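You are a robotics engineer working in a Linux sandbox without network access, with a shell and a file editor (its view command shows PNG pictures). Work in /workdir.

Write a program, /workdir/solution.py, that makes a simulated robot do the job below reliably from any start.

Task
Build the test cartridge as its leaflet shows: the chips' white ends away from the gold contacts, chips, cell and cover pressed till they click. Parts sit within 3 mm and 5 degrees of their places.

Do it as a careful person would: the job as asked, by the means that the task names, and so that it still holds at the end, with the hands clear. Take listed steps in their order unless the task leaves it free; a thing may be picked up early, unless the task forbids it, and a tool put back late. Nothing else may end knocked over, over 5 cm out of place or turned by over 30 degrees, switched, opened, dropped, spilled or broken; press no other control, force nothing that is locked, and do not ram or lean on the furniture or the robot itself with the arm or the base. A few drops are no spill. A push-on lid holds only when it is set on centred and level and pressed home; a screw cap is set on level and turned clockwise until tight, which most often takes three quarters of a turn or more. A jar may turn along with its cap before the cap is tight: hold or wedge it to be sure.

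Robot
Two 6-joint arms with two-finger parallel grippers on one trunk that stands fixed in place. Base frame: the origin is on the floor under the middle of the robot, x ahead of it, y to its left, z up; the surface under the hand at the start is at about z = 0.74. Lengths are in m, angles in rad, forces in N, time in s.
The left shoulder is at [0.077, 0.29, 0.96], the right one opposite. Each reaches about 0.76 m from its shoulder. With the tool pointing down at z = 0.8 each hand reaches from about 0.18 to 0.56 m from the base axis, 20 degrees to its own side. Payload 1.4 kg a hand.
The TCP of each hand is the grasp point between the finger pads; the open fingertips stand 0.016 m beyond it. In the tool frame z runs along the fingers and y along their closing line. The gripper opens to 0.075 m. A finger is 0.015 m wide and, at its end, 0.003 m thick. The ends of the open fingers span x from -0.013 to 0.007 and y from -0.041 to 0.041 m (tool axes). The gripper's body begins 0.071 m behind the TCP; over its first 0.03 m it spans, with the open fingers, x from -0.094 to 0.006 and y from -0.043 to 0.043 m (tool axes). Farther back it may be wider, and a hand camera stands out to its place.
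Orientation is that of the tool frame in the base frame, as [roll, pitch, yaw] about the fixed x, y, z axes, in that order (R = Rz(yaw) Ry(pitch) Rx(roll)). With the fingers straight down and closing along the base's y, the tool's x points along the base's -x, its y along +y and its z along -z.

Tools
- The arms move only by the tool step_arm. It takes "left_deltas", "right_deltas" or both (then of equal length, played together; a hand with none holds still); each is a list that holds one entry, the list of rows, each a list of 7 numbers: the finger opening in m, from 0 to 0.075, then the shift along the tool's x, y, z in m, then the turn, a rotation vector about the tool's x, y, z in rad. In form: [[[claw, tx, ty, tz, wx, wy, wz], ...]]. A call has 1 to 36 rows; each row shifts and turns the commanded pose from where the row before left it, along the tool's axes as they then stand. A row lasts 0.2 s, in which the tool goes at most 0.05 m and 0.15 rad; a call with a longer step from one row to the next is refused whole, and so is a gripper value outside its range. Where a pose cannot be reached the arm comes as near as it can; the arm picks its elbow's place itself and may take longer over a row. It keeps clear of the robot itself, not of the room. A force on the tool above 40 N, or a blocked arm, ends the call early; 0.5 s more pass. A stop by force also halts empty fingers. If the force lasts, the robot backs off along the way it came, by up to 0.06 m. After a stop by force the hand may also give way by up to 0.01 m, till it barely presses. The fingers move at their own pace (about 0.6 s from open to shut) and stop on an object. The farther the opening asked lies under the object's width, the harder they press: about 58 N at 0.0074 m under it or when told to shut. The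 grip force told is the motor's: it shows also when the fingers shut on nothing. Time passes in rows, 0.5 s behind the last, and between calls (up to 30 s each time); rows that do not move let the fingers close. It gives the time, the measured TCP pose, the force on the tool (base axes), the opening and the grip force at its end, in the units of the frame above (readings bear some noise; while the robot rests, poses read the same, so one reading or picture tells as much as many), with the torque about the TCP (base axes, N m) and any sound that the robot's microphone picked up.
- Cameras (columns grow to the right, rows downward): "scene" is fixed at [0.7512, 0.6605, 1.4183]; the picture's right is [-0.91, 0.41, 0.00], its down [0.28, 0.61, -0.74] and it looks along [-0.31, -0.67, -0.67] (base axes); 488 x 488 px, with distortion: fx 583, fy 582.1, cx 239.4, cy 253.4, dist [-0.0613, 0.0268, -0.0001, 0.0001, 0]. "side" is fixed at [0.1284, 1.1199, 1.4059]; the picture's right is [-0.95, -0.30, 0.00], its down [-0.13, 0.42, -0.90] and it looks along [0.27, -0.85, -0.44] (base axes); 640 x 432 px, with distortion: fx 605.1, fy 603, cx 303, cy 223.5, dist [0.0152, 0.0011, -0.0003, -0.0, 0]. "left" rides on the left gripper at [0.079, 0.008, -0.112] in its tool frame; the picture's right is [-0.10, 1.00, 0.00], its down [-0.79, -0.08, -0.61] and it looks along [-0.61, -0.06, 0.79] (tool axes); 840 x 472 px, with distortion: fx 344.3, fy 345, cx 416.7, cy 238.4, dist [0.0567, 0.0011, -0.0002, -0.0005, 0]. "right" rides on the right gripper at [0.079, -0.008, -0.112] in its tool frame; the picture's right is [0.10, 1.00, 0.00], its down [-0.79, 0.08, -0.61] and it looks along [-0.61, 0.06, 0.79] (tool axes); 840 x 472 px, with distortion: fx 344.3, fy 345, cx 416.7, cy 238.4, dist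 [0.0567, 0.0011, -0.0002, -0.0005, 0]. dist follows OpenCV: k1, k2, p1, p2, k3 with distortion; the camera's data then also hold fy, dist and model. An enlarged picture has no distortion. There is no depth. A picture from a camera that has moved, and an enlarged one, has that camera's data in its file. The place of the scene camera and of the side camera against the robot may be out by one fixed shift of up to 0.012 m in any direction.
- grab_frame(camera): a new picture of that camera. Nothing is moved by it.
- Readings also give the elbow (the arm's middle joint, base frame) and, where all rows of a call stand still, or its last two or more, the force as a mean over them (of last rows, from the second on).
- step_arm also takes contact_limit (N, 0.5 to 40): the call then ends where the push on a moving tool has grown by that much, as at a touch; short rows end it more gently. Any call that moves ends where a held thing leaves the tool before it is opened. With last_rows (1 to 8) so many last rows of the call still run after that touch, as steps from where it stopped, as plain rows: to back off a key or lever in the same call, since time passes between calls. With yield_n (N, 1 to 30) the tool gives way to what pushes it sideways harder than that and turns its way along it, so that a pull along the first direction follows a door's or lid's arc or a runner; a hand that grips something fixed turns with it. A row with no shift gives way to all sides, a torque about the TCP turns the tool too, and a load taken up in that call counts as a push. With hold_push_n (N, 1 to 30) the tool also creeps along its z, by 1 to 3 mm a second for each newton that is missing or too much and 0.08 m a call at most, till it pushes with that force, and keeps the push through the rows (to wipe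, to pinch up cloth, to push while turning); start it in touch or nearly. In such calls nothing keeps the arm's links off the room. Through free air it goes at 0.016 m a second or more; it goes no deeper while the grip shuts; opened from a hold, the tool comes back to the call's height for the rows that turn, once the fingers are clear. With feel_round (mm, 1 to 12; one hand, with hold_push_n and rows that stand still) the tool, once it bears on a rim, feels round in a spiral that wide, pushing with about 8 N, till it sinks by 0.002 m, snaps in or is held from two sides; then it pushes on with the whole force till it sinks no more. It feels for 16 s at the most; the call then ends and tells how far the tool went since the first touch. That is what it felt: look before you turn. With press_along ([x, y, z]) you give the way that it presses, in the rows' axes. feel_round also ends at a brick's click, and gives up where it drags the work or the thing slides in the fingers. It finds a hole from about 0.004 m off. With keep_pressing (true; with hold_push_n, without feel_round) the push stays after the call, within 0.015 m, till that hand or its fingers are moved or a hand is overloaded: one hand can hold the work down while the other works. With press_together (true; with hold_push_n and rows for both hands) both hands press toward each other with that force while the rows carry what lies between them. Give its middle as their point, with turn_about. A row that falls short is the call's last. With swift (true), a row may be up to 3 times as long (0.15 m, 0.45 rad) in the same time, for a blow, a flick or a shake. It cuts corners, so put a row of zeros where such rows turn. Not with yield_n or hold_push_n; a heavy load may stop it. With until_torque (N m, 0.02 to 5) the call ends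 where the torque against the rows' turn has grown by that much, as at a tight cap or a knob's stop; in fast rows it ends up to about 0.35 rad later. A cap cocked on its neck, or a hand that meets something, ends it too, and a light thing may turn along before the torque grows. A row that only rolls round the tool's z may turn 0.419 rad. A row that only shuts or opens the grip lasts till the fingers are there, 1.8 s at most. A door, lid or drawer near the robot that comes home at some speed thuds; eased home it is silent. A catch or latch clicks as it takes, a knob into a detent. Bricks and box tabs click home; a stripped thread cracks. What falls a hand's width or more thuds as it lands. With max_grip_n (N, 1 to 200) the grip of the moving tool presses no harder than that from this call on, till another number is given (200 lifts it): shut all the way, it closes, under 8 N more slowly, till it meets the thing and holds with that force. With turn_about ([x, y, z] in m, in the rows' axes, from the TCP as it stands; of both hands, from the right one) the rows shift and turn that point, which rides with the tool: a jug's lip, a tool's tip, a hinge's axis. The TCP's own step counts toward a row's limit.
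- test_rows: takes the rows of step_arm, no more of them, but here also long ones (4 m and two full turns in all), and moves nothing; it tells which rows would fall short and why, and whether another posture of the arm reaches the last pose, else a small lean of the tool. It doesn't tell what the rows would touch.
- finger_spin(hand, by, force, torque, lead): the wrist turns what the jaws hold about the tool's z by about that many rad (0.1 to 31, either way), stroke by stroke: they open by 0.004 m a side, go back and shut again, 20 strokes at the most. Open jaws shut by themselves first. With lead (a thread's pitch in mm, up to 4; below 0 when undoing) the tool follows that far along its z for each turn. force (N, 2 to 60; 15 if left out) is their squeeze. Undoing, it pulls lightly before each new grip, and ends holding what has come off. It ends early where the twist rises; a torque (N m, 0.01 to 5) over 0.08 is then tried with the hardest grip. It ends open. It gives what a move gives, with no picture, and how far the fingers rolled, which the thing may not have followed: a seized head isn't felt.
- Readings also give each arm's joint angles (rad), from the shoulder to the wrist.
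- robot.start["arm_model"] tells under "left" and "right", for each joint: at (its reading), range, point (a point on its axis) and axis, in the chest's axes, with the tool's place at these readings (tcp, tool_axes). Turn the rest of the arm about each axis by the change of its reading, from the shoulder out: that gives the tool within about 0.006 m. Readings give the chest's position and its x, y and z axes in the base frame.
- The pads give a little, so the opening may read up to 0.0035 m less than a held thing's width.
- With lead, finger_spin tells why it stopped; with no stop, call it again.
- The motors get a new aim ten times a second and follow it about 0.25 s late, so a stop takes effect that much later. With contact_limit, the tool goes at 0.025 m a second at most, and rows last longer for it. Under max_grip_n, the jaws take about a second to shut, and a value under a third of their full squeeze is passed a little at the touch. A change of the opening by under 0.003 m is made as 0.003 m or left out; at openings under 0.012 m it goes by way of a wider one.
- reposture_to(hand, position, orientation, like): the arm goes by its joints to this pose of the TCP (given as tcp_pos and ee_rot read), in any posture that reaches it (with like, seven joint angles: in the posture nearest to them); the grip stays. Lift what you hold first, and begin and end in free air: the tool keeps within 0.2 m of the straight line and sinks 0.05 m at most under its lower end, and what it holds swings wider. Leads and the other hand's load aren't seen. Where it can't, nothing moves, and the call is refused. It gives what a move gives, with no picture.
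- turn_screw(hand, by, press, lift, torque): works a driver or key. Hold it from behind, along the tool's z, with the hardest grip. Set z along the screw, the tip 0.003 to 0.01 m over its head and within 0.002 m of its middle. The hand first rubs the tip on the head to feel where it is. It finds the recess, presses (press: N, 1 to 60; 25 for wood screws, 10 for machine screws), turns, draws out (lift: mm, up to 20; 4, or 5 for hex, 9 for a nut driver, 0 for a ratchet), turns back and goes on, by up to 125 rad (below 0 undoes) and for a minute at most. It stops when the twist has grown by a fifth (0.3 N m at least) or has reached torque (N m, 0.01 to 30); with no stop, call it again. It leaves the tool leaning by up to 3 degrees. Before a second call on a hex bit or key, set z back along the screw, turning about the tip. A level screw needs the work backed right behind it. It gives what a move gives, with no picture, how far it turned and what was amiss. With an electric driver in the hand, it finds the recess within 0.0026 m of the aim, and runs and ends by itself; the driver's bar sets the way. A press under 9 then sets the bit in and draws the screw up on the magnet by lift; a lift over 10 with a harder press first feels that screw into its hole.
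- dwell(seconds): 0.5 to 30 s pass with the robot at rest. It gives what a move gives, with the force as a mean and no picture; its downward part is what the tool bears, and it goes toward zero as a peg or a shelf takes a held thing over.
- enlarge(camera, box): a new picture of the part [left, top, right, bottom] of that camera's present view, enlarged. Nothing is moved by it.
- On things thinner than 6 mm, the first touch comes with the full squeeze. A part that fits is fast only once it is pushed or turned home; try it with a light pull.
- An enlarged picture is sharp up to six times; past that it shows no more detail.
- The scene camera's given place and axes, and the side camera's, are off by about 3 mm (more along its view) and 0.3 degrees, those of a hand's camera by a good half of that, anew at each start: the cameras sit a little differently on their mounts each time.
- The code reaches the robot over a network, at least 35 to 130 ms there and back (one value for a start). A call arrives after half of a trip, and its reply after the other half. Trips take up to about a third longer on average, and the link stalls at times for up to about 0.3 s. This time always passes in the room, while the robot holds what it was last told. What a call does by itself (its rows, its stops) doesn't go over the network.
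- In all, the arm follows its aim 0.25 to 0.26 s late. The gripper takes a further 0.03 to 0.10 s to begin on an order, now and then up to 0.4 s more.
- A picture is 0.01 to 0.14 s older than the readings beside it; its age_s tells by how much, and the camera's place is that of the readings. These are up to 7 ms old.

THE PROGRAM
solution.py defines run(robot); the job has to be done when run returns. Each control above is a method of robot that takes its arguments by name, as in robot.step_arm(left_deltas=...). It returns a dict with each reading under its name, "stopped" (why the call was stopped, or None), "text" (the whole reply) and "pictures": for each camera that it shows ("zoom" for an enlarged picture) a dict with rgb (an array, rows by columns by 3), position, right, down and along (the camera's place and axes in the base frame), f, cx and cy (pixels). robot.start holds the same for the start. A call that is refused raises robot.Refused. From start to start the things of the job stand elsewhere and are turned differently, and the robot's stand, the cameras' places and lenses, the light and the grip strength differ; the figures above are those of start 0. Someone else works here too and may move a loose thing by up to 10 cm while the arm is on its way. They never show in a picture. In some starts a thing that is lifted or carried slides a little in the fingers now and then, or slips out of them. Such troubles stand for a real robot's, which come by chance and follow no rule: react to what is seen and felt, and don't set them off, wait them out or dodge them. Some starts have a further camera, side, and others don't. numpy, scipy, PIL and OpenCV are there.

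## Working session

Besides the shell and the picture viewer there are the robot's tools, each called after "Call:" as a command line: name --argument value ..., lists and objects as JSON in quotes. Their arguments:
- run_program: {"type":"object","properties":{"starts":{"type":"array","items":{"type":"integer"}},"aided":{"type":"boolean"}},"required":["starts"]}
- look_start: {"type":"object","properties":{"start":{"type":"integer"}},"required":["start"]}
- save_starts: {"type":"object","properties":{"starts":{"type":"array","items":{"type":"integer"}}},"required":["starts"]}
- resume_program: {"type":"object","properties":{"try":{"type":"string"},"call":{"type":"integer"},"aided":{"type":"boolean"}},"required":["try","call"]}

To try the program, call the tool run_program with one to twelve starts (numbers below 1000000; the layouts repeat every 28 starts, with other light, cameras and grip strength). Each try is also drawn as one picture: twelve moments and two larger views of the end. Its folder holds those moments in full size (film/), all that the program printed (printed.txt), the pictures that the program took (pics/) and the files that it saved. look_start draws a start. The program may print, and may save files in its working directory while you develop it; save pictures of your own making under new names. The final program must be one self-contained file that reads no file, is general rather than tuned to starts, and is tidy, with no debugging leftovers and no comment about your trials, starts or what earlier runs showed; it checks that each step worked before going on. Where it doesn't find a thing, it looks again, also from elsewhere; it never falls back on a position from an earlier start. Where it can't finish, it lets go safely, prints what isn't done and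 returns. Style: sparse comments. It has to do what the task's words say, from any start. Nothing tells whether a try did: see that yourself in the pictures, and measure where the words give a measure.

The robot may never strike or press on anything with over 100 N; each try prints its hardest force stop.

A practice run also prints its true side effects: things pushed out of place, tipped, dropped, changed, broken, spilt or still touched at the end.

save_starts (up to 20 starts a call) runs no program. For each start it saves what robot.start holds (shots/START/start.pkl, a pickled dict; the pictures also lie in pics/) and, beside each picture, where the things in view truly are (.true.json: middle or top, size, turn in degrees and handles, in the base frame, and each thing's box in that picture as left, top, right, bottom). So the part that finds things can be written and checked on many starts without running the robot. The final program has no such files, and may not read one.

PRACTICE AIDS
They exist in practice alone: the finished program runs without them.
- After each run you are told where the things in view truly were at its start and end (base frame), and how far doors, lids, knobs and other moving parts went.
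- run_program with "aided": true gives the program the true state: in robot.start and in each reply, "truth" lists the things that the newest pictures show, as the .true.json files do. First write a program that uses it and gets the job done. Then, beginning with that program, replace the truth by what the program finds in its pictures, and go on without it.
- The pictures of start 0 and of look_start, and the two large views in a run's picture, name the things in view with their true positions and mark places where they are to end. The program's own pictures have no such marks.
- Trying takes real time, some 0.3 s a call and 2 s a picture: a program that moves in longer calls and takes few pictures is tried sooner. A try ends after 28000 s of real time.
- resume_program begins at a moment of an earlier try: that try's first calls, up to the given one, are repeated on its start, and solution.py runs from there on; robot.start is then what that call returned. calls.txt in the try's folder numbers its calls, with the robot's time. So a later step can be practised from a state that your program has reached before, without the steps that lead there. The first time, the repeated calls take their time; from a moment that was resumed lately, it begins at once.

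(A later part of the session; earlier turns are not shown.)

```bash
cd /workdir; cat src/e_scene.py
```

```text
# ---------------------------------------------------------------- finding things

def slopes(rgb):
    """Colour gradients, evened out so that faint and strong edges count nearly alike."""
    image = cv2.GaussianBlur(rgb.astype("f4"), (0, 0), 1.1)
    g = np.dstack([cv2.Sobel(image, -1, 1, 0), cv2.Sobel(image, -1, 0, 1)]) / 8
    g /= np.sqrt((g ** 2).sum(2, keepdims=True) + 36)
    return g[..., :3].copy(), g[..., 3:].copy()


def likely_poses(pic, kinds, spot, tier):
    """The kinds and poses, lying about spot, whose drawings are most like the picture."""
    uv = pic.project(spot + [0, 0, kinds[0].middle[2]])
    radius = kinds[0].radius * pic.fx / norm(spot - pic.T[:3, 3])
    scale = min(1, 26 / radius)
    window = pic.cut(uv - 2.2 * radius, uv + 2.2 * radius, scale)
    stamp = pic.cut(uv - 1.25 * radius, uv + 1.25 * radius, 2 * scale)
    if not window or not stamp or stamp.w // 2 > window.w or stamp.h // 2 > window.h:
        return []
    seen, ground = slopes(window.rgb), np.median(window.rgb.reshape(-1, 3), 0)
    found = []
    for kind in kinds:
        for (roll, pitch), yaw in itertools.product(kind.rests[tier], range(0, 360, 15)):
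            T = turn(z=yaw) @ turn(y=pitch) @ turn(x=roll) @ shift(*-kind.middle)
            rise = -apply(T, kind.corners)[:, 2].min()
            middle = pic.on_level(uv, spot[2] + rise)
            drawing = Drawing(stamp, [(kind.shape, shift(*middle) @ T)])
            rgb = np.where(drawing.ids[..., None] < 0, ground, drawing.rgb)
            model = slopes(cv2.resize(rgb, (stamp.w // 2, stamp.h // 2), interpolation=cv2.INTER_AREA))
            match = sum(cv2.matchTemplate(a, b, cv2.TM_CCORR) for a, b in zip(seen, model))
            _, best, _, corner = cv2.minMaxLoc(match)
            place = window.on_level(corner + (stamp.project(middle) - 0.5) / 2, middle[2])
            found.append((best / np.sqrt(1 + np.square(model).sum()), kind, shift(*place) @ T))
    return [f[1:] for f in sorted(found, key=lambda f: -f[0])]


def strangeness(pic, bodies):
    """For each pixel, 0 to 1: how unlike it is to what the known bodies should show there."""
    drawing = Drawing(pic, bodies)
    seen, model = (np.log(cv2.GaussianBlur(rgb.astype("f4"), (0, 0), 0.8) + 25)
                   for rgb in (pic.rgb, drawing.rgb))
    hidden = drawing.hands(9) > 0
    off = seen - model
    off[hidden] = np.median(off[~hidden], 0)
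    usual = cv2.medianBlur((off * 80 + 128).clip(0, 255).astype(np.uint8), 75)
    amount = np.abs(off - (usual - 128.0) / 80).max(2).astype("f4")
    return cv2.erode((amount - 0.12) / 0.3, np.ones((2, 2))).clip(0, 1) * ~hidden


def colour_error(pic, bodies, others):
    """How far the picture's colours are from the bodies', but for their brightness as a whole."""
    drawing = Drawing(pic, bodies + others)
    mine = drawing.shows(len(bodies))
    off = np.log((pic.rgb[mine] + 25.0) / (drawing.rgb[mine] + 25))
    return np.abs(off - np.median(off)).max(1).mean() if mine.any() else np.inf


def explains(pic, bodies, others):
    """Whether the picture's colours are more like the bodies' than like those behind them."""
    without, drawing = Drawing(pic, others), Drawing(pic, bodies + others)
    mine, seen = drawing.shows(len(bodies)), np.log(pic.rgb + 25.0)
    rest = ~mine & (without.hands(9) == 0)
    if mine.sum() < 100 or rest.sum() < 100:
        return False
    seen -= np.median((seen - np.log(without.rgb + 25))[rest], 0)
    there, absent = ((seen - np.log(d.rgb + 25))[mine] for d in (drawing, without))
    there -= np.median(there).clip(-0.2, 0.2)
    return np.abs(there).max(1).mean() < 0.85 * np.abs(absent).max(1).mean() + 0.03


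def in_the_open(pic, body, others):
    return Drawing(pic, [body] + others).shows(1).sum() > 0.45 * Drawing(pic, [body]).shows(1).sum()


def mat_pose(pic, level):
    """Roughly where the kit's blue mat lies."""
    cell = 4
    x, y = np.meshgrid(np.arange(150, 900, cell), np.arange(-700, 700, cell), indexing="ij")
    P = np.stack([x, y, np.full(x.shape, level)], -1)
    uv = pic.project(P).astype("f4")
    r, g, b = np.moveaxis(cv2.remap(pic.rgb, uv[..., 0], uv[..., 1], cv2.INTER_LINEAR) + 1.0, -1, 0)
    votes = np.where((b > 1.2 * r) & (g > 1.15 * r) & (b < 1.7 * g), 1, -0.3 * pic.shows(P)).astype("f4")
    u, v = np.meshgrid(*[np.arange(-300, 301, cell)] * 2, indexing="ij")
    found = []
    for yaw in range(-90, 90, 3):
        along = apply(turn(z=-yaw), np.stack([u, v, 0 * u], -1))
        mat = (np.abs(along[..., :2]) <= [100, 280]).all(-1).astype("f4")
        _, best, _, (j, i) = cv2.minMaxLoc(cv2.filter2D(votes, -1, mat, borderType=cv2.BORDER_CONSTANT))
        found.append((best, x[i, j], y[i, j], yaw))
    _, x, y, yaw = max(found)
    return shift(x, y, level) @ turn(z=yaw)


class Part:
    """A part that has been found. While an arm holds it, held is its pose in that tool."""

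    def __init__(self, kind, T):
        self.kind, self.lying = kind, T
        self.built = self.clicked = False
        self.arm = self.held = None

    @property
    def T(self):
        return self.arm.T @ self.held if self.arm else self.lying

    def put(self, T, arm=None):
        self.lying, self.arm, self.held = T, arm, arm and inv(arm.T) @ T

    def seen(self, T, pic):
        """Seen by the other hand, it tells where the holding hand is rather than how it is held."""
        if self.arm and self.arm.hand != pic.camera:
            self.arm.T = T @ inv(self.held)
        else:
            self.put(T, self.arm)

    def middle(self):
        return apply(self.T, self.kind.middle)

    def around(self, margin):
        return apply(self.T, lattice(self.kind.bounds + np.tile([-margin, margin], 3), 1000))


class Scene:
    """What is known of the bench. Its frame is the base's, as near as the kit's pose tells it."""

    TABLE_HEIGHT = 740

    def __init__(self, link):
        self.link, self.kit, self.parts = link, None, []
        self.fastened = []  # kinds that have clicked home, and now go with the part that they are on
        self.lost = {}  # where parts that went missing were last seen
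        self.doubtful = []  # spots that looked like a part but showed none
        self.arms = {hand: Arm(link, hand) for hand in HANDS}

    def part(self, kind):
        return next((p for p in self.parts if p.kind is kind), None)

    def seat(self, kind):
        if kind is UNREAD_CHIP:
            kind = self.unknown(BIG_CHIPS)[0]
        return (self.part(kind.on).T if kind.on else self.kit) @ kind.seat

    def unknown(self, kinds):
        return [kind for kind in kinds if not self.part(kind) and kind not in self.fastened]

    def missing(self, kinds):
        absent = self.unknown(kinds)
        unread = [p for p in self.parts if p.kind is UNREAD_CHIP]
        if len(unread) >= len(set(absent) & set(BIG_CHIPS)):
            return [kind for kind in absent if kind not in BIG_CHIPS]
        return absent

    def members(self, kind, T):
        return [(kind, T)] + [(k, T @ k.seat) for k in self.fastened if k.on is kind]

    def shapes(self, kind, T):
        return [(k.shape, at) for k, at in self.members(kind, T)]

    def bodies(self, but=None, built=None):
        """Shapes and poses: all of them, those that stand fast (built), or the others."""
        fast, rest = [(KIT, self.kit)], []
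        for part in self.parts:
            if part is not but:
                (fast if part.built else rest).extend(self.shapes(part.kind, part.T))
        for arm in self.arms.values():
            rest += finger_bodies(arm.T, arm.width()) + [(PALM, arm.T)]
        return {True: fast, False: rest, None: fast + rest}[built]

    def solids(self, but=None):
        return sum((solids_at(T, kind.boxes) for p in self.parts if p is not but and not p.arm
                    for kind, T in self.members(p.kind, p.T)), solids_at(self.kit, KIT_BOXES))

    def ground(self, P):
        """The height of the mat or the table under P."""
        on_mat = (np.abs(apply(inv(self.kit), P)[..., :2]) < [100, 280]).all(-1)
        return self.kit[2, 3] + np.where(on_mat, 0, TABLE)

    def height(self, kind, T):
        """How far a part at T is over the ground."""
        corners = apply(T, kind.corners)
        return (corners[:, 2] - self.ground(corners)).min()

    def find_kit(self, pic):
        level = self.TABLE_HEIGHT - TABLE
        eye, rough = pic.T[:3, 3], mat_pose(pic, level)
        parts = [(KIT, np.eye(4)), (SHELL.shape, SHELL.seat)]
        fit = max((fit_pose([pic], parts, rough @ turn(z=yaw), variance(15, 12, 1.5, 3), [],
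                            (25, 12, 6, 3, 2)) for yaw in (0, 180)), key=lambda f: f.score)
        if fit.sure(0.35, 60):
            kit = shift(*fit.T[:2, 3], level) @ turn(z=heading(fit.T))
            slant = apply(kit @ inv(fit.T), eye) - eye
            self.kit = shift(*-slant[:2]) @ kit

    def locate(self, arm, slack=0):
        """Wide looks, till the hand is found and no longer creeps."""
        for _ in range(4):
            before = arm.T
            pic = self.look(arm, slack=slack)
            if norm(gap(before, arm.T)[:3]) < 4 and (pic.anchored or slack):
                break
            slack = 10
            self.link.call("dwell", seconds=1)
        return pic

    def look(self, arm, focus=None, on_board=False, slack=0):
        """A picture from the arm's camera. What stands fast in it tells where the arm truly is.

        on_board lets the board alone settle that, since all else has a little play against it.
        """
        pic = arm.shoot(focus)
        T, cov = arm.T, 4 * arm.doubt() + slack ** 2 * variance(1, 1, 0.2, 0.2)
        fast, rest = [(shape, inv(T) @ at) for shape, at in self.bodies(built=True)], self.bodies(built=False)
        doubt = np.sqrt(np.trace(cov[:3, :3])) + 2 * np.sqrt(np.trace(cov[3:, 3:]))
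        radii = [r for r in (40, 20, 8, 4) if r < 1.5 * doubt] + [2, 1] + [0.5] * (focus is not None)
        fit = fit_pose([pic], fast, T, cov, rest, radii[:-2] if on_board else radii)
        if on_board:
            rest += [(shape, fit.T @ at) for shape, at in fast if shape is not BOARD.shape]
            board = [(shape, at) for shape, at in fast if shape is BOARD.shape]
            fit = fit_pose([pic], board, fit.T, cov, rest, (2, 1, 0.5), T)
        if fit.sure(0.4):
            arm.seen_at(T @ inv(fit.T) @ T, fit.cov)
            for other in self.arms.values():
                if not other.error.sightings:
                    other.drift[:3] = arm.drift[:3]
        pic.T, pic.anchored = arm.T @ arm.mount, fit.sure(0.4)
        return pic

    def fit(self, kind, T, pic, spread, turning, but=None):
        """The best pose near T. Unless the part is held, a level one is preferred."""
        radii = [r for r in (12, 6, 3) if r <= 2.5 * spread] + [1.5, 0.8, 0.5]
        middle = shift(*kind.middle)
        guesses = [(T @ middle, turning, 0)]
        if abs(T[2, 2]) > 0.96 and not (but and but.arm):
            guesses.append((levelled(T @ middle), 0.8, 0.04))
        looks = [self.shapes(kind, inv(middle))] + [[(shape, inv(middle))] for shape in kind.guises]
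        others = self.bodies(but)
        fits = [(fit_pose([pic], shapes, guess, variance(spread, spread, lean, turning), others, radii),
                 bonus) for guess, lean, bonus in guesses for shapes in looks]
        fit = max(fits, key=lambda f: f[0].score + f[1])[0]
        fit.T = fit.T @ inv(middle)
        return fit

    def merit(self, pic, kind, fit, but=None):
        return fit.score - colour_error(pic, self.shapes(kind, fit.T), self.bodies(but))

    def believable(self, pic, kind, fit):
        return fit.sure(0.8, 80) or fit.sure() and explains(pic, self.shapes(kind, fit.T), self.bodies())

    def find(self, part, pic, spread, turning):
        """Corrects a part's pose by a picture, if the part is there; gives the fit."""
        fit = self.fit(part.kind, part.T, pic, spread, turning, part)
        while spread > 1.1 and not fit.sure(0.7):
            spread, turning = spread / 2, turning / 2
            fit = max(fit, self.fit(part.kind, part.T, pic, spread, turning, part), key=lambda f: f.score * f.sure())
        if fit.sure():
            part.seen(fit.T, pic)
        return fit

    def read_chip(self, part, pic, spread, turning):
        """Whether the chip is there, with any label that it may have, either way round."""
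        kinds = self.unknown(BIG_CHIPS) + [part.kind] * (part.kind in BIG_CHIPS)
        fits = [(self.fit(kind, part.T @ turn(z=yaw), pic, spread, turning, part), kind, yaw)
                for kind in kinds for yaw in (0, 180)]
        fit, kind, yaw = max(fits, key=lambda f: self.merit(pic, f[1], f[0], part))
        if fit.sure():
            part.kind = kind
            part.put(part.T @ turn(z=yaw), part.arm)
            part.seen(fit.T, pic)
        return fit.sure()

    def usual_places(self, kind):
        places = [self.kit @ home for home in kind.homes]
        if kind in self.lost and kind.on and self.part(kind.on):
            places += [self.seat(kind) @ shift(z=kind.proud), self.lost[kind]]
        return places

    def search(self, arm, kinds, patience):
        """Looks for the missing ones among kinds in what the arm's camera sees."""
        wide = self.locate(arm)
        for kind in self.missing(kinds):
            for place in self.usual_places(kind):
                part = Part(kind, place)
                if self.in_sight(wide, part.around(0)) > 0.3:
                    pic = arm.shoot(part.around(10))
                    if self.believable(pic, kind, self.find(part, pic, 2, 3)):
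                        self.add(part)
                        break
        for group in ([COVER], [BOARD], [SHELL], BIG_CHIPS, [LOGIC_CHIP], [CELL]):
            failed, first = [], group[0]
            if any(self.in_sight(wide, Part(first, self.kit @ T).around(0)) < 0.3 for T in first.homes):
                continue
            while len(failed) < patience:
                wanted = [kind for kind in self.missing(kinds) if kind in group]
                spot = self.strange_spot(wide, first.radius, failed) if wanted else None
                if spot is None:
                    break
                zoom = arm.shoot(spot + lattice((-1, 1, -1, 1, 0, 0), 2) * 2.3 * first.radius)
                if not self.identify(zoom, wanted + [UNREAD_CHIP] * (group is BIG_CHIPS), spot):
                    failed.append(spot)
            self.doubtful += failed

    def add(self, part):
        self.parts.append(part)
        if part.kind is SHELL and norm(gap(part.T, self.seat(SHELL))) < 3.5:
            part.put(self.seat(SHELL))
            part.built = True

    def build_in(self, part):
        if part.kind.presses:
            self.parts.remove(part)
            self.fastened.append(part.kind)
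        else:
            seat = self.seat(part.kind)
            off = inv(seat) @ part.T
            part.put(seat @ shift(*off[:2, 3]) @ turn(z=heading(off)))
            part.built = True

    def in_sight(self, pic, P):
        """The share of the points that the picture shows."""
        u, v = pic.project(P[pic.shows(P, 5)]).astype(int).T
        return (Drawing(pic, self.bodies()).hands(4)[v, u] == 0).sum() / len(P)

    def strange_spot(self, pic, radius, failed):
        """The place within reach that looks most like an unknown thing of that size."""
        uv = np.stack(np.meshgrid(np.arange(pic.w), np.arange(pic.h)), -1)
        P = pic.on_level(uv, self.kit[2, 3])
        x, y = P[..., 0], np.abs(P[..., 1])
        within = (x > 220) & (y < 540) & (np.hypot(x - 60, y - 300) < 700)
        x, y, _ = np.moveaxis(apply(inv(self.kit), P), -1, 0)
        lettering = (np.abs(x + 91) < 6) & (np.abs(y) < 48)
        strange = strangeness(pic, self.bodies()) * (within & ~lettering)
        strange *= np.clip(1 - (x - LEAFLET_FOOT) / 40, 0, 1)
        for spots, weight in ((failed, 0), (self.doubtful, 0.4)):
            if spots:
                near = cKDTree(spots).query(P[::4, ::4])[0] < radius + 12
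                strange[cv2.resize(near.astype(np.uint8), (pic.w, pic.h)) > 0] *= weight
        size = radius * pic.fx / norm(P[pic.h // 4, pic.w // 2] - pic.T[:3, 3])
        _, most, _, peak = cv2.minMaxLoc(cv2.GaussianBlur(strange.astype("f4"), (0, 0), 0.45 * size))
        if most < 0.04:
            return None
        level = self.ground(P[peak[::-1]])
        if (np.abs(apply(inv(self.seat(SHELL)), pic.on_level(peak, level + 15)))[:2] < [29, 62]).all():
            level = level + 10 * any(p.built for p in self.parts if p.kind is BOARD)
        return pic.on_level(peak, level + 5) - [0, 0, 5]

    def identify(self, pic, kinds, spot):
        found = []
        for tier in (0, 1):
            for kind, T in likely_poses(pic, kinds, spot, tier)[:5]:
                fit = self.fit(kind, T, pic, 5, 12)
                alone = all(norm(apply(fit.T, kind.middle) - p.middle()) > 7 for p in self.parts)
                if fit.sure(0.62, 40) and alone and -12 < self.height(kind, fit.T) < 30:
                    if self.believable(pic, kind, fit) and in_the_open(pic, (kind.shape, fit.T), self.bodies()):
                        found.append((self.merit(pic, kind, fit), fit, kind))
            if any(fit.sure(0.75) for _, fit, _ in found):
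                break
        if found:
            _, fit, kind = max(found, key=lambda f: f[0])
            unread = kind in BIG_CHIPS and not label_in_sight(fit.T, pic)
            ray = pic.T[:3, 3] - fit.T[:3, 3]
            sunk = max(0, -self.height(kind, fit.T))
            self.add(Part(UNREAD_CHIP if unread else kind, shift(*sunk * ray / ray[2]) @ fit.T))
        return bool(found)


def label_in_sight(T, pic):
    way = pic.T[:3, 3] - T[:3, 3]
    return T[:3, 2] @ way > 0.15 * norm(way)
```

```bash
cd /workdir; cat src/f_plan.py
```

```text
# ---------------------------------------------------------------- choosing grips and places

def shortfall(value, wanted):
    return np.maximum(wanted - value, 0)


def cheapest(costs, count):
    order = np.argsort(costs)[:count]
    return order[np.isfinite(costs[order])]


def crowding(room):
    return np.where(room > -3, 0.25 * shortfall(room, 4) + 3 * shortfall(room, 1.5), np.inf)


def viewpoint(spot, distance):
    """The hand and the tool pose that show a spot best, well clear of the fingers."""
    back = shift(*-(EYE + distance * np.array([-0.37, 0, 0.93])))
    options = [(8 * shortfall(ease(hand, T), 0.3) + abs(lean - 5) / 30 + abs(yaw) / 60
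                + 0.01 * shortfall(side * T[1, 3], 50) + 0.05 * shortfall(T[0, 3], 250), hand, T)
               for hand, side in HANDS.items() for yaw in range(-45, 46, 15)
               for lean in range(-15, 36, 5) for T in [tool_pose(spot, yaw, lean) @ back]]
    return min(options, key=lambda option: option[0])[1:]


class Planner:
    SPARE_TO_TAKE, SPARE_TO_LEAVE = 10, 5.5  # how much wider than the part the fingers open
    REGRIP, HANDOVER = 3, 6

    def __init__(self, scene):
        self.scene = scene

    def reach_cost(self, hand, tools):
        """How awkward it is for a hand to work from above at tool poses; infinite if it can't."""
        arm = self.scene.arms[hand]
        room = np.minimum(arm.ease(tools), arm.ease(shift(z=25) @ tools))
        down, view = -tools[..., 2, 2], tools[..., 2, :3] @ EYE / norm(EYE)
        cost = (10 * shortfall(room, 0.25) + 30 * shortfall(room, 0.13) + 2 * (1 - down)
                + 6 * shortfall(view, 0.55))
        return np.where((room > 0.003) & (down > 0.62), cost, np.inf)

    def work_cost(self, hand, tools, widths, spare, solids, own=()):
        """reach_cost, plus a cost for coming near things with the fingers open or shut."""
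        cost = self.reach_cost(hand, tools)
        ok = np.flatnonzero(np.isfinite(cost))
        wide, shut = (hand_points(tools[ok], widths[ok] + extra) for extra in (spare, 0))
        room = np.minimum(clearance(wide, solids), clearance(shut, solids))
        room = np.minimum(room, 2 * clearance(wide, own))
        P = apply(inv(self.scene.kit), wide)
        near_leaflet = (P[..., 0] - LEAFLET_FOOT - 0.5 * (P[..., 2] - TABLE)).max(-1)
        cost[ok] += crowding(room) + 0.12 * np.maximum(near_leaflet, 0)
        return cost

    def grip_cost(self, hand, part, T, spare, grips=None):
        """The cost of holding the part at T: with each grip of its kind, or as it is held now."""
        kind = part.kind
        grips, widths = grips or (kind.grips, kind.widths)
        return self.work_cost(hand, T @ grips, widths, spare, self.scene.solids(part),
                              solids_at(T, kind.boxes))

    def seat_cost(self, hand, part, grips=None):
        """The cost of pushing the part home with each grip, or of setting it on with a given one."""
        kind = part.kind
        T = self.scene.seat(kind) @ shift(z=kind.proud * (1 if grips else 0.5))
        grips = grips or (kind.holds, kind.widths)
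        askew = (T @ grips[0])[:, :2] @ WRIST - T[:2, 3]
        return (self.grip_cost(hand, part, T, self.SPARE_TO_LEAVE, grips)
                + bool(kind.presses) * (np.linalg.norm(askew, axis=1) / 75) ** 2)

    @staticmethod
    def present_grip(part):
        return inv(part.held)[None], np.array([part.arm.width() + 1])

    def free_places(self, part, rest=np.eye(4)):
        """Poses in which the part would lie on the mat or the table with room all round."""
        kit, kind = self.scene.kit, part.kind
        places = np.array([kit @ shift(x, y) @ turn(z=yaw) for x in range(-215, 70, 35)
                           for y in range(-245, 246, 35) for yaw in range(0, 360, 15)])
        x0, x1, y0, y1 = kind.bounds[:4] + [-17, 17, -17, 17]
        P = np.swapaxes(places[:, :3, :3] @ lattice((x0, x1, y0, y1, 2, 13), 13).T + places[:, :3, 3:], 1, 2)
        ground = self.scene.ground(P)
        places[:, 2, 3] = ground[:, 0]
        P[..., 2] += ground - kit[2, 3]
        ok = (np.ptp(ground, axis=1) == 0) & (P[..., 0].min(1) > 250)
        ok &= apply(inv(kit), P)[..., 0].max(1) < LEAFLET_FOOT
        places = places[ok][clearance(P[ok], self.scene.solids(part)) > 0]
        return places @ shift(z=-apply(rest, kind.corners)[:, 2].min()) @ rest

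    def on_flat(self, hand, places, grips, widths):
        """For each place and grip: the cost of holding the part there on bare ground."""
        room = 2.5 * hand_points(grips, widths)[..., 2].min(-1)
        return self.reach_cost(hand, places[:, None] @ grips) + crowding(room)

    def onward(self, part, places, at_seat):
        """For each place: the cost of taking the part from there to its seat."""
        kind, best = part.kind, np.full(len(places), np.inf)
        for hand in HANDS:
            k = cheapest(at_seat[hand] + kind.costs, 40)
            costs = self.on_flat(hand, places, kind.grips[k], kind.widths[k])
            best = np.minimum(best, (costs + at_seat[hand][k] + kind.costs[k]).min(1, initial=np.inf))
        return best

    def pick(self, part):
        """For each hand, the cost of each grip on the part as it lies, with all that follows."""
        kind = part.kind
        at_seat = {hand: self.seat_cost(hand, part) for hand in HANDS}
        height = self.scene.height(kind, part.T)
        T = shift(z=-height * (height < 3 and abs(part.T[2, 2]) > 0.99)) @ part.T
        here = {hand: self.grip_cost(hand, part, T, self.SPARE_TO_TAKE) + kind.costs for hand in HANDS}
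        from_below = kind.grips[:, 2, 2] > -0.3
        total = {hand: here[hand] + np.where(from_below, self.HANDOVER, at_seat[hand]) for hand in HANDS}
        if min(total[hand].min() for hand in HANDS) > self.REGRIP:
            places = self.free_places(part)
            onward = self.onward(part, places, at_seat)
            for hand in HANDS:
                k = cheapest(here[hand], 80)
                costs = self.on_flat(hand, places, kind.holds[k], kind.widths[k]) + onward[:, None]
                total[hand][k] = np.minimum(total[hand][k],
                                            here[hand][k] + self.REGRIP + costs.min(0, initial=np.inf))
        return total

    def place_to_lay(self, part, rest=None):
        """Where to lay the held part, upright for a better grip or else in a given rest; the cost."""
        hand, grip = part.arm.hand, self.present_grip(part)
        lying = np.eye(4) if rest is None else rest
        tips = hand_points(lying @ grip[0][0], grip[1][0])[:, 2].min()
        drop = shortfall(tips, apply(lying, part.kind.corners)[:, 2].min() + 0.6)
        places = shift(z=drop) @ self.free_places(part, lying)
        costs = self.reach_cost(hand, places @ grip[0][0]) + (drop if drop < 5 else np.inf)
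        costs += np.linalg.norm(places[:, :2, 3] - part.T[:2, 3], axis=1) / 400
        if rest is None:
            costs += self.onward(part, places, {h: self.seat_cost(h, part) for h in HANDS})
        options = [(costs[k] - self.reach_cost(hand, places[k] @ grip[0][0])
                    + self.grip_cost(hand, part, places[k], self.SPARE_TO_LEAVE, grip)[0], places[k])
                   for k in cheapest(costs, 15)]
        return min(options, key=lambda option: option[0], default=(np.inf, None))

    def press(self, part, last):
        """The hand, pose and opening at which both fingertips bear on the seated part.

        The wrist is soft, so the push runs along the line from it to the fingertips.
        """
        kind = part.kind
        top = self.scene.seat(kind) @ shift(z=kind.top)
        tools, widths = map(np.array, zip(*[(top @ turn(z=yaw + flip) @ tip, width) for yaw, width in kind.presses
                                            for flip in (0, 180) for tip in TIPS]))
        askew = tools[:, :2, :] @ WRIST - top[:2, 3]
        tools[:, :2, 3] += 0.04 * askew
        change = np.linalg.norm(tools[:, :3, :3] - last.T[:3, :3], axis=(1, 2))
        costs = {hand: self.work_cost(hand, tools, widths, 0, self.scene.solids(part))
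                 + (np.linalg.norm(askew, axis=1) / 35) ** 2
                 + (0.4 * change if hand == last.hand else 1.5) for hand in HANDS}
        hand = min(costs, key=lambda h: costs[h].min())
        return hand, tools[costs[hand].argmin()], widths[costs[hand].argmin()]

    def taking_grips(self, part, taker):
        """For each grip: the cost for the other hand to take the held part so and go on with it."""
        kind, (giving, width) = part.kind, self.present_grip(part)
        costs = kind.costs + 4 * shortfall(-kind.holds[:, 2, 2], 0.95)
        if kind is not UNREAD_CHIP:
            costs += np.minimum(self.seat_cost(taker, part), self.REGRIP)
        facing = kind.holds[:, :3, 2] @ giving[0, :3, 2] < -0.4
        costs[~facing | (kind.holds[:, 2, 2] > -0.8)] = np.inf
        giver = cKDTree(hand_points(giving[0], width[0]))
        for k in np.flatnonzero(np.isfinite(costs)):
            P = hand_points(kind.holds[k], kind.widths[k] + np.array([0, self.SPARE_TO_TAKE]))
            room = giver.query(P.reshape(-1, 3), distance_upper_bound=20)[0].min()
            costs[k] += crowding(min(room, 20) - 4.5) + crowding(2 * clearance(P[1], solids_at(np.eye(4), kind.boxes)))
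        return costs

    def posture_cost(self, hand, tools, middles):
        """How awkward tool poses are for a hand that meets the other one at middles."""
        arm = self.scene.arms[hand]
        room = np.minimum(arm.ease(tools), arm.ease(tools @ shift(z=-70)))
        wrist = tools[..., :3, :] @ WRIST
        ok = (room > 0.12) & (HANDS[hand] * (wrist - middles)[..., 1] > 70)
        cost = np.where(ok, 8 * shortfall(room, 0.35), np.inf)
        P = hand_points(tools[ok], np.full(ok.sum(), 50))[:, ::3]
        cost[ok] += np.where((P[..., 2].min(1) > self.scene.kit[2, 3] + 38) & (P[..., 0].min(1) > 200),
                             0, np.inf)
        return cost

    def meeting(self, part, taker):
        """A pose for the held part in the air, and the grip with which the other hand takes it."""
        kind, level = part.kind, self.scene.kit[2, 3]
        grip_costs = self.taking_grips(part, taker)
        turns = np.array([pose(R) for R in Rotation.random(2500, random_state=0).as_matrix()])
        poses = np.concatenate([shift(x, y, level + z) @ turns @ shift(*-kind.middle)
                                for x in (320, 370) for y in (-50, 0, 50) for z in (60, 85, 110)])
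        middles = poses[:, :3, :] @ np.r_[kind.middle, 1]
        costs = self.posture_cost(part.arm.hand, poses @ inv(part.held), middles) + middles[:, 2] / 50
        costs += 0.3 * np.linalg.norm(poses[:, :3, :3] - part.T[:3, :3], axis=(1, 2))
        near = np.flatnonzero(np.isfinite(costs))
        options = [(np.inf, None, None)]
        for k in cheapest(grip_costs, None):
            if grip_costs[k] + costs.min() > min(option[0] for option in options) - 1:
                break
            total = costs[near] + self.posture_cost(taker, poses[near] @ kind.holds[k], middles[near])
            options += [(total[i] + grip_costs[k], poses[near[i]], k) for i in cheapest(total, 1)]
        return min(options, key=lambda option: option[0])[1:]
```

```bash
cd /workdir; cat src/g_build.py
```

```text
# ---------------------------------------------------------------- building

class Trouble(Exception):
    """A step did not work; the build recovers and tries again."""


class Builder:
    SPOTS = [(510, 140), (510, -130), (600, 260), (380, 30), (600, -120), (430, 380), (420, -330),
             (600, 400), (600, 50), (330, 250)]  # looked at in turn, they show the bench within reach
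    GRIP_FORCE, FIRM_GRIP = 25, 45
    PRESS_FORCES = (22, 26, 32)

    def __init__(self, robot):
        self.link = Link(robot)
        self.scene = Scene(self.link)
        self.plan = Planner(self.scene)
        self.arms, self.parked, self.lost_at = self.scene.arms, set(), []

    # ---- moving

    def other(self, arm):
        return next(a for a in self.arms.values() if a is not arm)

    def load(self, arm):
        return next((p for p in self.scene.parts if p.arm is arm), None)

    def check(self, arm, reply):
        part = self.load(arm)
        if part and arm.width() < 3:
            raise Trouble(f"the {part.kind.name} slipped out of the fingers")
        if reply["stopped"]:
            raise Trouble(reply["stopped"])

    def raised(self, arm, T):
        """T, or so much higher that the gripper and its load pass over everything."""
        P, part = hand_points(T, arm.width()), self.load(arm)
        if part:
            P = np.vstack([P, apply(T @ part.held, part.kind.corners)])
        return shift(z=max(0, Scene.TABLE_HEIGHT + 46 - P[:, 2].min())) @ T

    def travel(self, arm, T, claw=None):
        """Goes to T, by way of an easy posture if the direct way is barred."""
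        self.parked.discard(arm)
        self.check(arm, arm.follow(self.route(arm, T), claw))
        if arm.cut_short and norm(gap(arm.T, T)) > 20:
            for goal in (tool_pose((330, 300 * HANDS[arm.hand], 900)), T):
                self.check(arm, arm.follow(self.route(arm, goal)))
        if arm.adrift:
            arm.restate_aim()

    def route(self, arm, T):
        """Up, across by the joints so that the wrist turns the way it can, and down."""
        start, end = self.raised(arm, arm.T), self.raised(arm, T)
        q0, q1 = joints_for(arm.hand, start), joints_for(arm.hand, end)
        step = 30 if self.load(arm) else 42
        if np.isnan(q0 + q1).any():
            across = between(start, end, step, 7)
        else:
            rows = np.ceil(1.3 * max(norm(gap(start, end)[:3]) / step, norm(q1 - q0) / 0.14)) + 1
            share = (1 - np.cos(np.linspace(0, np.pi, int(rows) + 1)[1:])) / 2
            share = 0.5 * share + 0.5 * np.arange(1, rows + 1) / rows
            across = [self.raised(arm, forward(arm.hand, q0 + (q1 - q0) * s)[0]) for s in share]
        return between(arm.T, start, 20, 7) + across + between(end, T, 20, 7)

    def park(self, arm):
        if arm not in self.parked:
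            self.travel(arm, tool_pose((280, 410 * HANDS[arm.hand], 950)))
            self.parked.add(arm)

    def take_turn(self, hand):
        self.park(self.other(self.arms[hand]))
        return self.arms[hand]

    def home(self, arm, now, target, marks, back, tolerance, observe):
        """Corrects the arm until the marks of the pose now() lie on those of target().

        Gives how far it is still out along back, the way it came from.
        """
        aim = shift(z=0.8) @ arm.reading_for(target() @ inv(now()) @ arm.T)
        for attempt in range(12):
            self.check(arm, arm.settle(aim, 7 * back))
            observe()
            off = apply(now(), marks) - apply(target(), marks)
            along = off @ back
            aside = np.linalg.norm(off - np.outer(along, back), axis=1).max()
            if aside < tolerance * (1 + 0.1 * attempt) and abs(along.mean()) < 3 and np.ptp(along) < 1.8:
                return along.mean()
            gain = max(0.45, 0.7 ** attempt)
            aim = nudged(now(), gain * gap(now(), target())) @ inv(now()) @ arm.aim
        raise Trouble("the hand does not come to its place")

    # ---- looking

    def prepare(self):
        for arm in self.arms.values():
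            self.park(arm)
            arm.calibrate()
        self.scene.find_kit(Picture.of(self.link.call("grab_frame", camera="scene")["pictures"]["scene"]))
        for spot in self.SPOTS:
            if self.scene.kit is None:
                arm = self.view(spot, 400)
                self.scene.find_kit(arm.shoot())
        if self.scene.kit is None:
            raise Trouble("the kit is not to be seen")

    def view(self, spot, distance):
        hand, T = viewpoint((*spot[:2], Scene.TABLE_HEIGHT), distance)
        arm = self.take_turn(hand)
        self.travel(arm, T, 0)
        return arm

    def survey(self, kinds, patience=3):
        """Looks from one place after another until these kinds are found."""
        views = [(spot, 300) for spot in self.lost_at] + [(spot, 460) for spot in self.SPOTS]
        self.lost_at = []
        for spot, distance in views:
            if not self.scene.missing(kinds):
                break
            self.scene.search(self.view(spot, distance), sum(STEPS, []), patience)

    def forget(self, part):
        self.lost_at.append(part.middle())
        self.scene.lost[part.kind] = part.T
        self.scene.parts.remove(part)

    def observe(self, arm, part, spread=2, turning=4, at_work=False):
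        """A close look at a part and, at_work, at its seat too."""
        also = [Part(part.kind, self.scene.seat(part.kind)).around(10)] if at_work else []
        for again, margin, doubt in ((False, 2 + 2 * spread, (spread, turning)), (True, 18, (6, 14))):
            if again and (at_work or part.arm is not arm):
                self.scene.locate(arm, 10)
            focus = np.vstack([part.around(margin), *also])
            pic = self.scene.look(arm, focus, part.kind.on is BOARD) if at_work else arm.shoot(focus)
            if (again or pic.anchored or not at_work) and self.scene.find(part, pic, *doubt).sure():
                return pic
        if not part.arm and not part.clicked:
            self.forget(part)
        raise Trouble(f"the {part.kind.name} is not where it was")

    def misfit(self, part):
        """How far the part's corners are from their places: sideways, and its middle in height."""
        seat = self.scene.seat(part.kind)
        off = apply(inv(seat) @ part.T, part.kind.feet) - part.kind.feet
        return np.linalg.norm(off[:, :2], axis=1).max(), off[:, 2].mean(), tilt(inv(seat) @ part.T)

    def perched(self, part):
        """Whether the part is in its place, even if it rocks there on what it has to snap past."""
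        aside, high, slant = self.misfit(part)
        if part.kind.presses and part.kind is not UNREAD_CHIP:
            return aside < 2.2 + slant / 8 and high < part.kind.proud + 5 and slant < 35
        return self.seated(part)

    def entered(self, part):
        aside, high, slant = self.misfit(part)
        return aside < 1.7 and high < (5.9 if part.kind.presses else 4.2) and slant < 18

    def seated(self, part):
        aside, high, slant = self.misfit(part)
        return part.kind is not UNREAD_CHIP and aside < 2.2 and high < 1.1 + 1.5 * part.clicked and slant < 3

    # ---- handling

    def close_on(self, arm, part, G, width, back):
        """From a little way off along back: lines the fingers up with grip G, moves in and shuts."""
        P = hand_points(part.T @ G, width + Planner.SPARE_TO_TAKE)
        clear = (apply(part.T, part.kind.corners) @ back).max() - (P @ back).min() + 3
        solids = self.scene.solids(part)
        hover = next((h for h in clear + np.arange(0, 24, 4) if clearance(P + h * back, solids) > 5), clear)
        marks = lattice((-6, 6, -width / 2, width / 2, TIP, TIP), 100)
        out = self.home(arm, lambda: arm.T, lambda: shift(*hover * back) @ part.T @ G, marks, back, 1.2,
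                        lambda: self.observe(arm, part))
        arm.push(-(hover + out) * back, 2)
        for attempt in range(5):
            self.observe(arm, part, 1.2, 3)
            off = gap(arm.T, part.T @ G)[:3]
            deep = off @ back
            if -0.9 - 0.1 * attempt < deep < 1.2 + 0.5 * attempt and norm(off) < 2.8 + 0.4 * attempt:
                break
            if norm(off) > 7 - attempt or attempt == 4:
                raise Trouble(f"the fingers do not get round the {part.kind.name}")
            arm.push(0.6 * off + 0.5 * min(deep, 0) * back)
        arm.grip(0, max_grip_n=self.GRIP_FORCE)
        if not min(width - 4.5, 0.83 * width) < arm.width() < width + 1.5:
            arm.grip(max(width, arm.width()) + 6)
            raise Trouble(f"the fingers missed the {part.kind.name}")

    def pick(self, part):
        chosen = None
        for _ in range(4):
            costs = self.plan.pick(part)
            hand = min(costs, key=lambda h: costs[h].min())
            if not np.isfinite(costs[hand].min()):
                self.forget(part)
                raise Trouble(f"there is no way to take the {part.kind.name}")
            if chosen and costs[chosen[0]][chosen[1]] < costs[hand].min() + 1.2:
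                break
            chosen = hand, costs[hand].argmin()
            arm, grip = self.take_turn(hand), chosen[1]
            self.travel(arm, self.raised(arm, shift(z=28) @ part.T @ part.kind.grips[grip]),
                        part.kind.widths[grip] + Planner.SPARE_TO_TAKE)
            self.scene.locate(arm)
            pic = self.observe(arm, part, 5, 8)
            if part.kind in BIG_CHIPS + [UNREAD_CHIP] and label_in_sight(part.T, pic):
                self.scene.read_chip(part, pic, 1.2, 3)
        G = part.kind.grips[grip]
        back = self.way_up(part.T @ G)
        self.close_on(arm, part, G, part.kind.widths[grip], back)
        part.put(part.T @ G @ inv(part.kind.holds[grip]), arm)
        self.check(arm, arm.push(16 * back, 2))
        self.observe(arm, part, 2.5, 6)

    @staticmethod
    def way_up(tool):
        """Upward, as far as that lies in the plane of the pads."""
        up = np.array([0, 0, 1]) - tool[2, 1] * tool[:3, 1]
        return up / norm(up)

    def let_go(self, arm, back, spare=Planner.SPARE_TO_LEAVE):
        part = self.load(arm)
        if part:
            part.put(part.T)
        arm.grip(arm.width() + 1 + spare)
        arm.push(back, 2)

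    def lay_down(self, part, place):
        arm = part.arm
        self.travel(arm, shift(z=22) @ place @ inv(part.held))
        self.scene.locate(arm)
        self.observe(arm, part, 2.5, 6)
        self.check(arm, arm.go(shift(z=6) @ place @ inv(part.held)))
        self.scene.locate(arm)
        arm.push([0, 0, place[2, 3] - part.T[2, 3] - 2.5], 4)
        self.let_go(arm, 18 * self.way_up(arm.T))
        part.put(shift(z=place[2, 3] - part.T[2, 3]) @ part.T)
        self.observe(arm, part, 4, 8)

    def hand_over(self, part):
        """Turns a part over by passing it from hand to hand."""
        giver, taker = part.arm, self.other(part.arm)
        place, grip = self.plan.meeting(part, taker.hand)
        if place is None:
            raise Trouble(f"there is no way to turn the {part.kind.name} over")
        G, width = part.kind.holds[grip], part.kind.widths[grip]
        self.travel(giver, place @ inv(part.held))
        self.observe(giver, part, 2.5, 6)
        self.travel(taker, part.T @ G @ shift(z=-75), width + Planner.SPARE_TO_TAKE)
        self.check(taker, taker.go(part.T @ G @ shift(z=-45)))
        self.scene.locate(taker)
        if part.kind in BIG_CHIPS + [UNREAD_CHIP]:
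            supposed = part.T
            if not self.scene.read_chip(part, taker.shoot(part.around(18)), 6, 8):
                raise Trouble("the chip's label cannot be read")
            if supposed[:3, 0] @ part.T[:3, 0] < 0:
                G = turn(z=180) @ G
        else:
            self.observe(taker, part, 6, 8)
        self.close_on(taker, part, G, width, -(part.T @ G)[:3, 2])
        part.put(part.T, taker)
        self.let_go(giver, -70 * giver.T[:3, 2], 12)
        self.park(giver)
        self.observe(taker, part, 3, 8)

    def fetch(self, part):
        """Ends with the part held in a way that suits its seat."""
        for attempt in range(4):
            self.pick(part)
            for turned in (False, True):
                direct = self.plan.seat_cost(part.arm.hand, part, self.plan.present_grip(part))[0]
                if part.kind is UNREAD_CHIP:
                    direct = np.inf
                if direct < Planner.REGRIP + 1 + 3 * attempt:
                    return
                detour, place = self.plan.place_to_lay(part)
                if direct < detour + Planner.REGRIP + 1:
                    return
                if np.isfinite(detour):
                    self.lay_down(part, place)
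                    break
                if turned or part.held[2, 2] < -0.3:
                    raise Trouble(f"the {part.kind.name} is badly held")
                self.hand_over(part)
        raise Trouble(f"no grip on the {part.kind.name} suits its place")

    def insert(self, part):
        arm, kind = part.arm, part.kind
        up = np.array([0, 0, 1.0])

        def above():
            return shift(*0.3 * arm.inward()[:2], kind.hover) @ self.scene.seat(kind)

        def observe(spread=2):
            if not self.observe(arm, part, spread, 2 * spread, True).anchored:
                if kind.on:
                    self.scene.part(kind.on).built = False
                raise Trouble(f"the place for the {kind.name} is not to be seen")

        self.travel(arm, shift(z=16) @ above() @ inv(part.held))
        self.scene.locate(arm)
        observe(3)
        for _ in range(3):
            out = self.home(arm, lambda: part.T, above, kind.feet, up, 0.7 if kind.on is SHELL else 0.5, observe)
            arm.push(-(kind.hover + out - kind.proud + 2.5) * up, 4)
            observe()
            if self.entered(part):
                if kind.presses:
                    arm.grip(0, max_grip_n=self.FIRM_GRIP)
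                    self.bear_down(arm, part, self.PRESS_FORCES[0])
                self.let_go(arm, 16 * self.way_up(arm.T))
                self.observe(arm, part, 2, 8, True)
                return arm
            self.check(arm, arm.push((kind.hover + 6) * up, 2))
        raise Trouble(f"the {kind.name} does not go in")

    def bear_down(self, arm, part, force):
        """Pushes on a part harder and harder till it clicks, and eases off again.

        Under load the soft arm lets the fingertips run outward and away from the wrist,
        so the push is slanted against that, and toward the middle of the seat.
        """
        clicks, start, rest = self.link.clicks, arm.aim, arm.lift_force()
        aside = 0.25 * arm.inward()[:2] + ((arm.T @ WRIST)[:2] - part.T[:2, 3]) / 120
        off = gap(self.scene.seat(part.kind), part.T)[:2]
        way = np.r_[aside * min(1, 0.6 / norm(aside)) - 0.35 * off.clip(-1, 1), -1]
        for depth in (8, 4, 4, 4, 4, 4, 4):
            stopped = arm.push(depth * way, 2)["stopped"]
            if stopped or self.link.clicks > clicks or arm.lift_force() - rest > force:
                break
        arm.command(between(arm.aim, start, 10, 5))
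        part.clicked |= self.link.clicks > clicks

    def press(self, part, last):
        """Presses on the part with both fingertips till it clicks."""
        hand, tool, opening = self.plan.press(part, last)
        arm, up = self.take_turn(hand), np.array([0, 0, 1.0])
        height = part.kind.proud + 6
        self.travel(arm, shift(z=height + 10) @ tool, opening)
        self.scene.locate(arm)
        for force in self.PRESS_FORCES:
            self.home(arm, lambda: arm.T, lambda: shift(z=height) @ tool, [[0, 0, TIP]], up, 1.0,
                      lambda: self.scene.look(arm, part.around(14), part.kind.on is BOARD))
            arm.push(-(height - part.kind.proud + 2) * up, 3)
            self.bear_down(arm, part, force)
            self.check(arm, arm.go(shift(z=height + 12) @ tool))
            self.observe(arm, part, 2, 8, True)
            if part.clicked or not self.perched(part):
                break

    def install(self, part):
        if not part.clicked:
            arm = self.inspect(part) if self.perched(part) else None
            if not self.perched(part):
                self.fetch(part)
                arm = self.insert(part)
            if part.kind.presses and self.perched(part) and not (part.clicked and self.seated(part)):
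                self.press(part, arm)
        if not (part.clicked or self.seated(part)):
            raise Trouble(f"the {part.kind.name} does not sit in its place")
        self.scene.build_in(part)

    def inspect(self, part):
        arm = self.view(part.middle(), 160 + 2 * part.kind.radius)
        self.scene.locate(arm)
        self.observe(arm, part, 3, 8, part.kind.on is BOARD)
        return arm

    def recover(self):
        """Lays down what is still held and lifts both hands clear."""
        for arm in sorted(self.arms.values(), key=lambda a: self.load(a) is not None):
            part = self.load(arm)
            if part:
                arm.grip(0)
                if arm.width() < 3:
                    self.forget(part)
            if arm in self.parked:
                continue
            arm.push(-25 * arm.T[:3, 2] if arm.T[2, 2] > -0.6 else 20 * self.way_up(arm.T), 2)
            if self.load(arm):
                self.set_aside(part)
            else:
                self.park(arm)

    def set_aside(self, part):
        arm = part.arm
        rests = [turn(y=pitch) @ turn(x=roll) for roll, pitch in UPRIGHT + UPSIDE_DOWN]
        cost, place = min((self.plan.place_to_lay(part, rest) for rest in rests), key=lambda o: o[0])
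        if np.isfinite(cost):
            self.travel(arm, shift(z=25) @ place @ inv(part.held))
        arm.push([0, 0, -(part.middle()[2] - Scene.TABLE_HEIGHT + 10)], 20, contact_limit=12)
        self.let_go(arm, 25 * self.way_up(arm.T), 10)
        self.forget(part)

    def next_part(self, kinds):
        """The part of this step that is easiest to fetch."""
        self.survey(kinds, 5)
        todo = [p for p in self.scene.parts if not p.built
                and (p.kind in kinds or p.kind is UNREAD_CHIP and kinds is BIG_CHIPS)]
        if not todo:
            raise Trouble(f"the {self.scene.missing(kinds)[0].name} is not to be found")
        if len(todo) == 1:
            return todo[0]
        return min(todo, key=lambda p: -1 if self.perched(p) else min(map(np.min, self.plan.pick(p).values())))

    def unbuilt(self, kinds):
        built = self.scene.fastened + [part.kind for part in self.scene.parts if part.built]
        return [kind for kind in kinds if kind not in built]

    def build(self):
        self.prepare()
        self.survey(sum(STEPS, []))
        troubles = [0] * len(STEPS)
        while self.unbuilt(sum(STEPS, [])):
            step = next(k for k, kinds in enumerate(STEPS) if self.unbuilt(kinds))
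            try:
                self.install(self.next_part(STEPS[step]))
            except Trouble as trouble:
                print("Trouble:", trouble)
                troubles[step] += 1
                if troubles[step] > 4 + 2 * len(STEPS[step]):
                    raise
                self.recover()


def run(robot):
    builder = Builder(robot)
    try:
        builder.build()
    except (Trouble, robot.Refused) as trouble:
        print("Giving up:", trouble)
    builder.recover()
    for arm in builder.arms.values():
        builder.park(arm)
    left = builder.unbuilt(sum(STEPS, []))
    print("Not fitted: " + ", ".join(kind.name for kind in left) if left else "The cartridge is built.")
```

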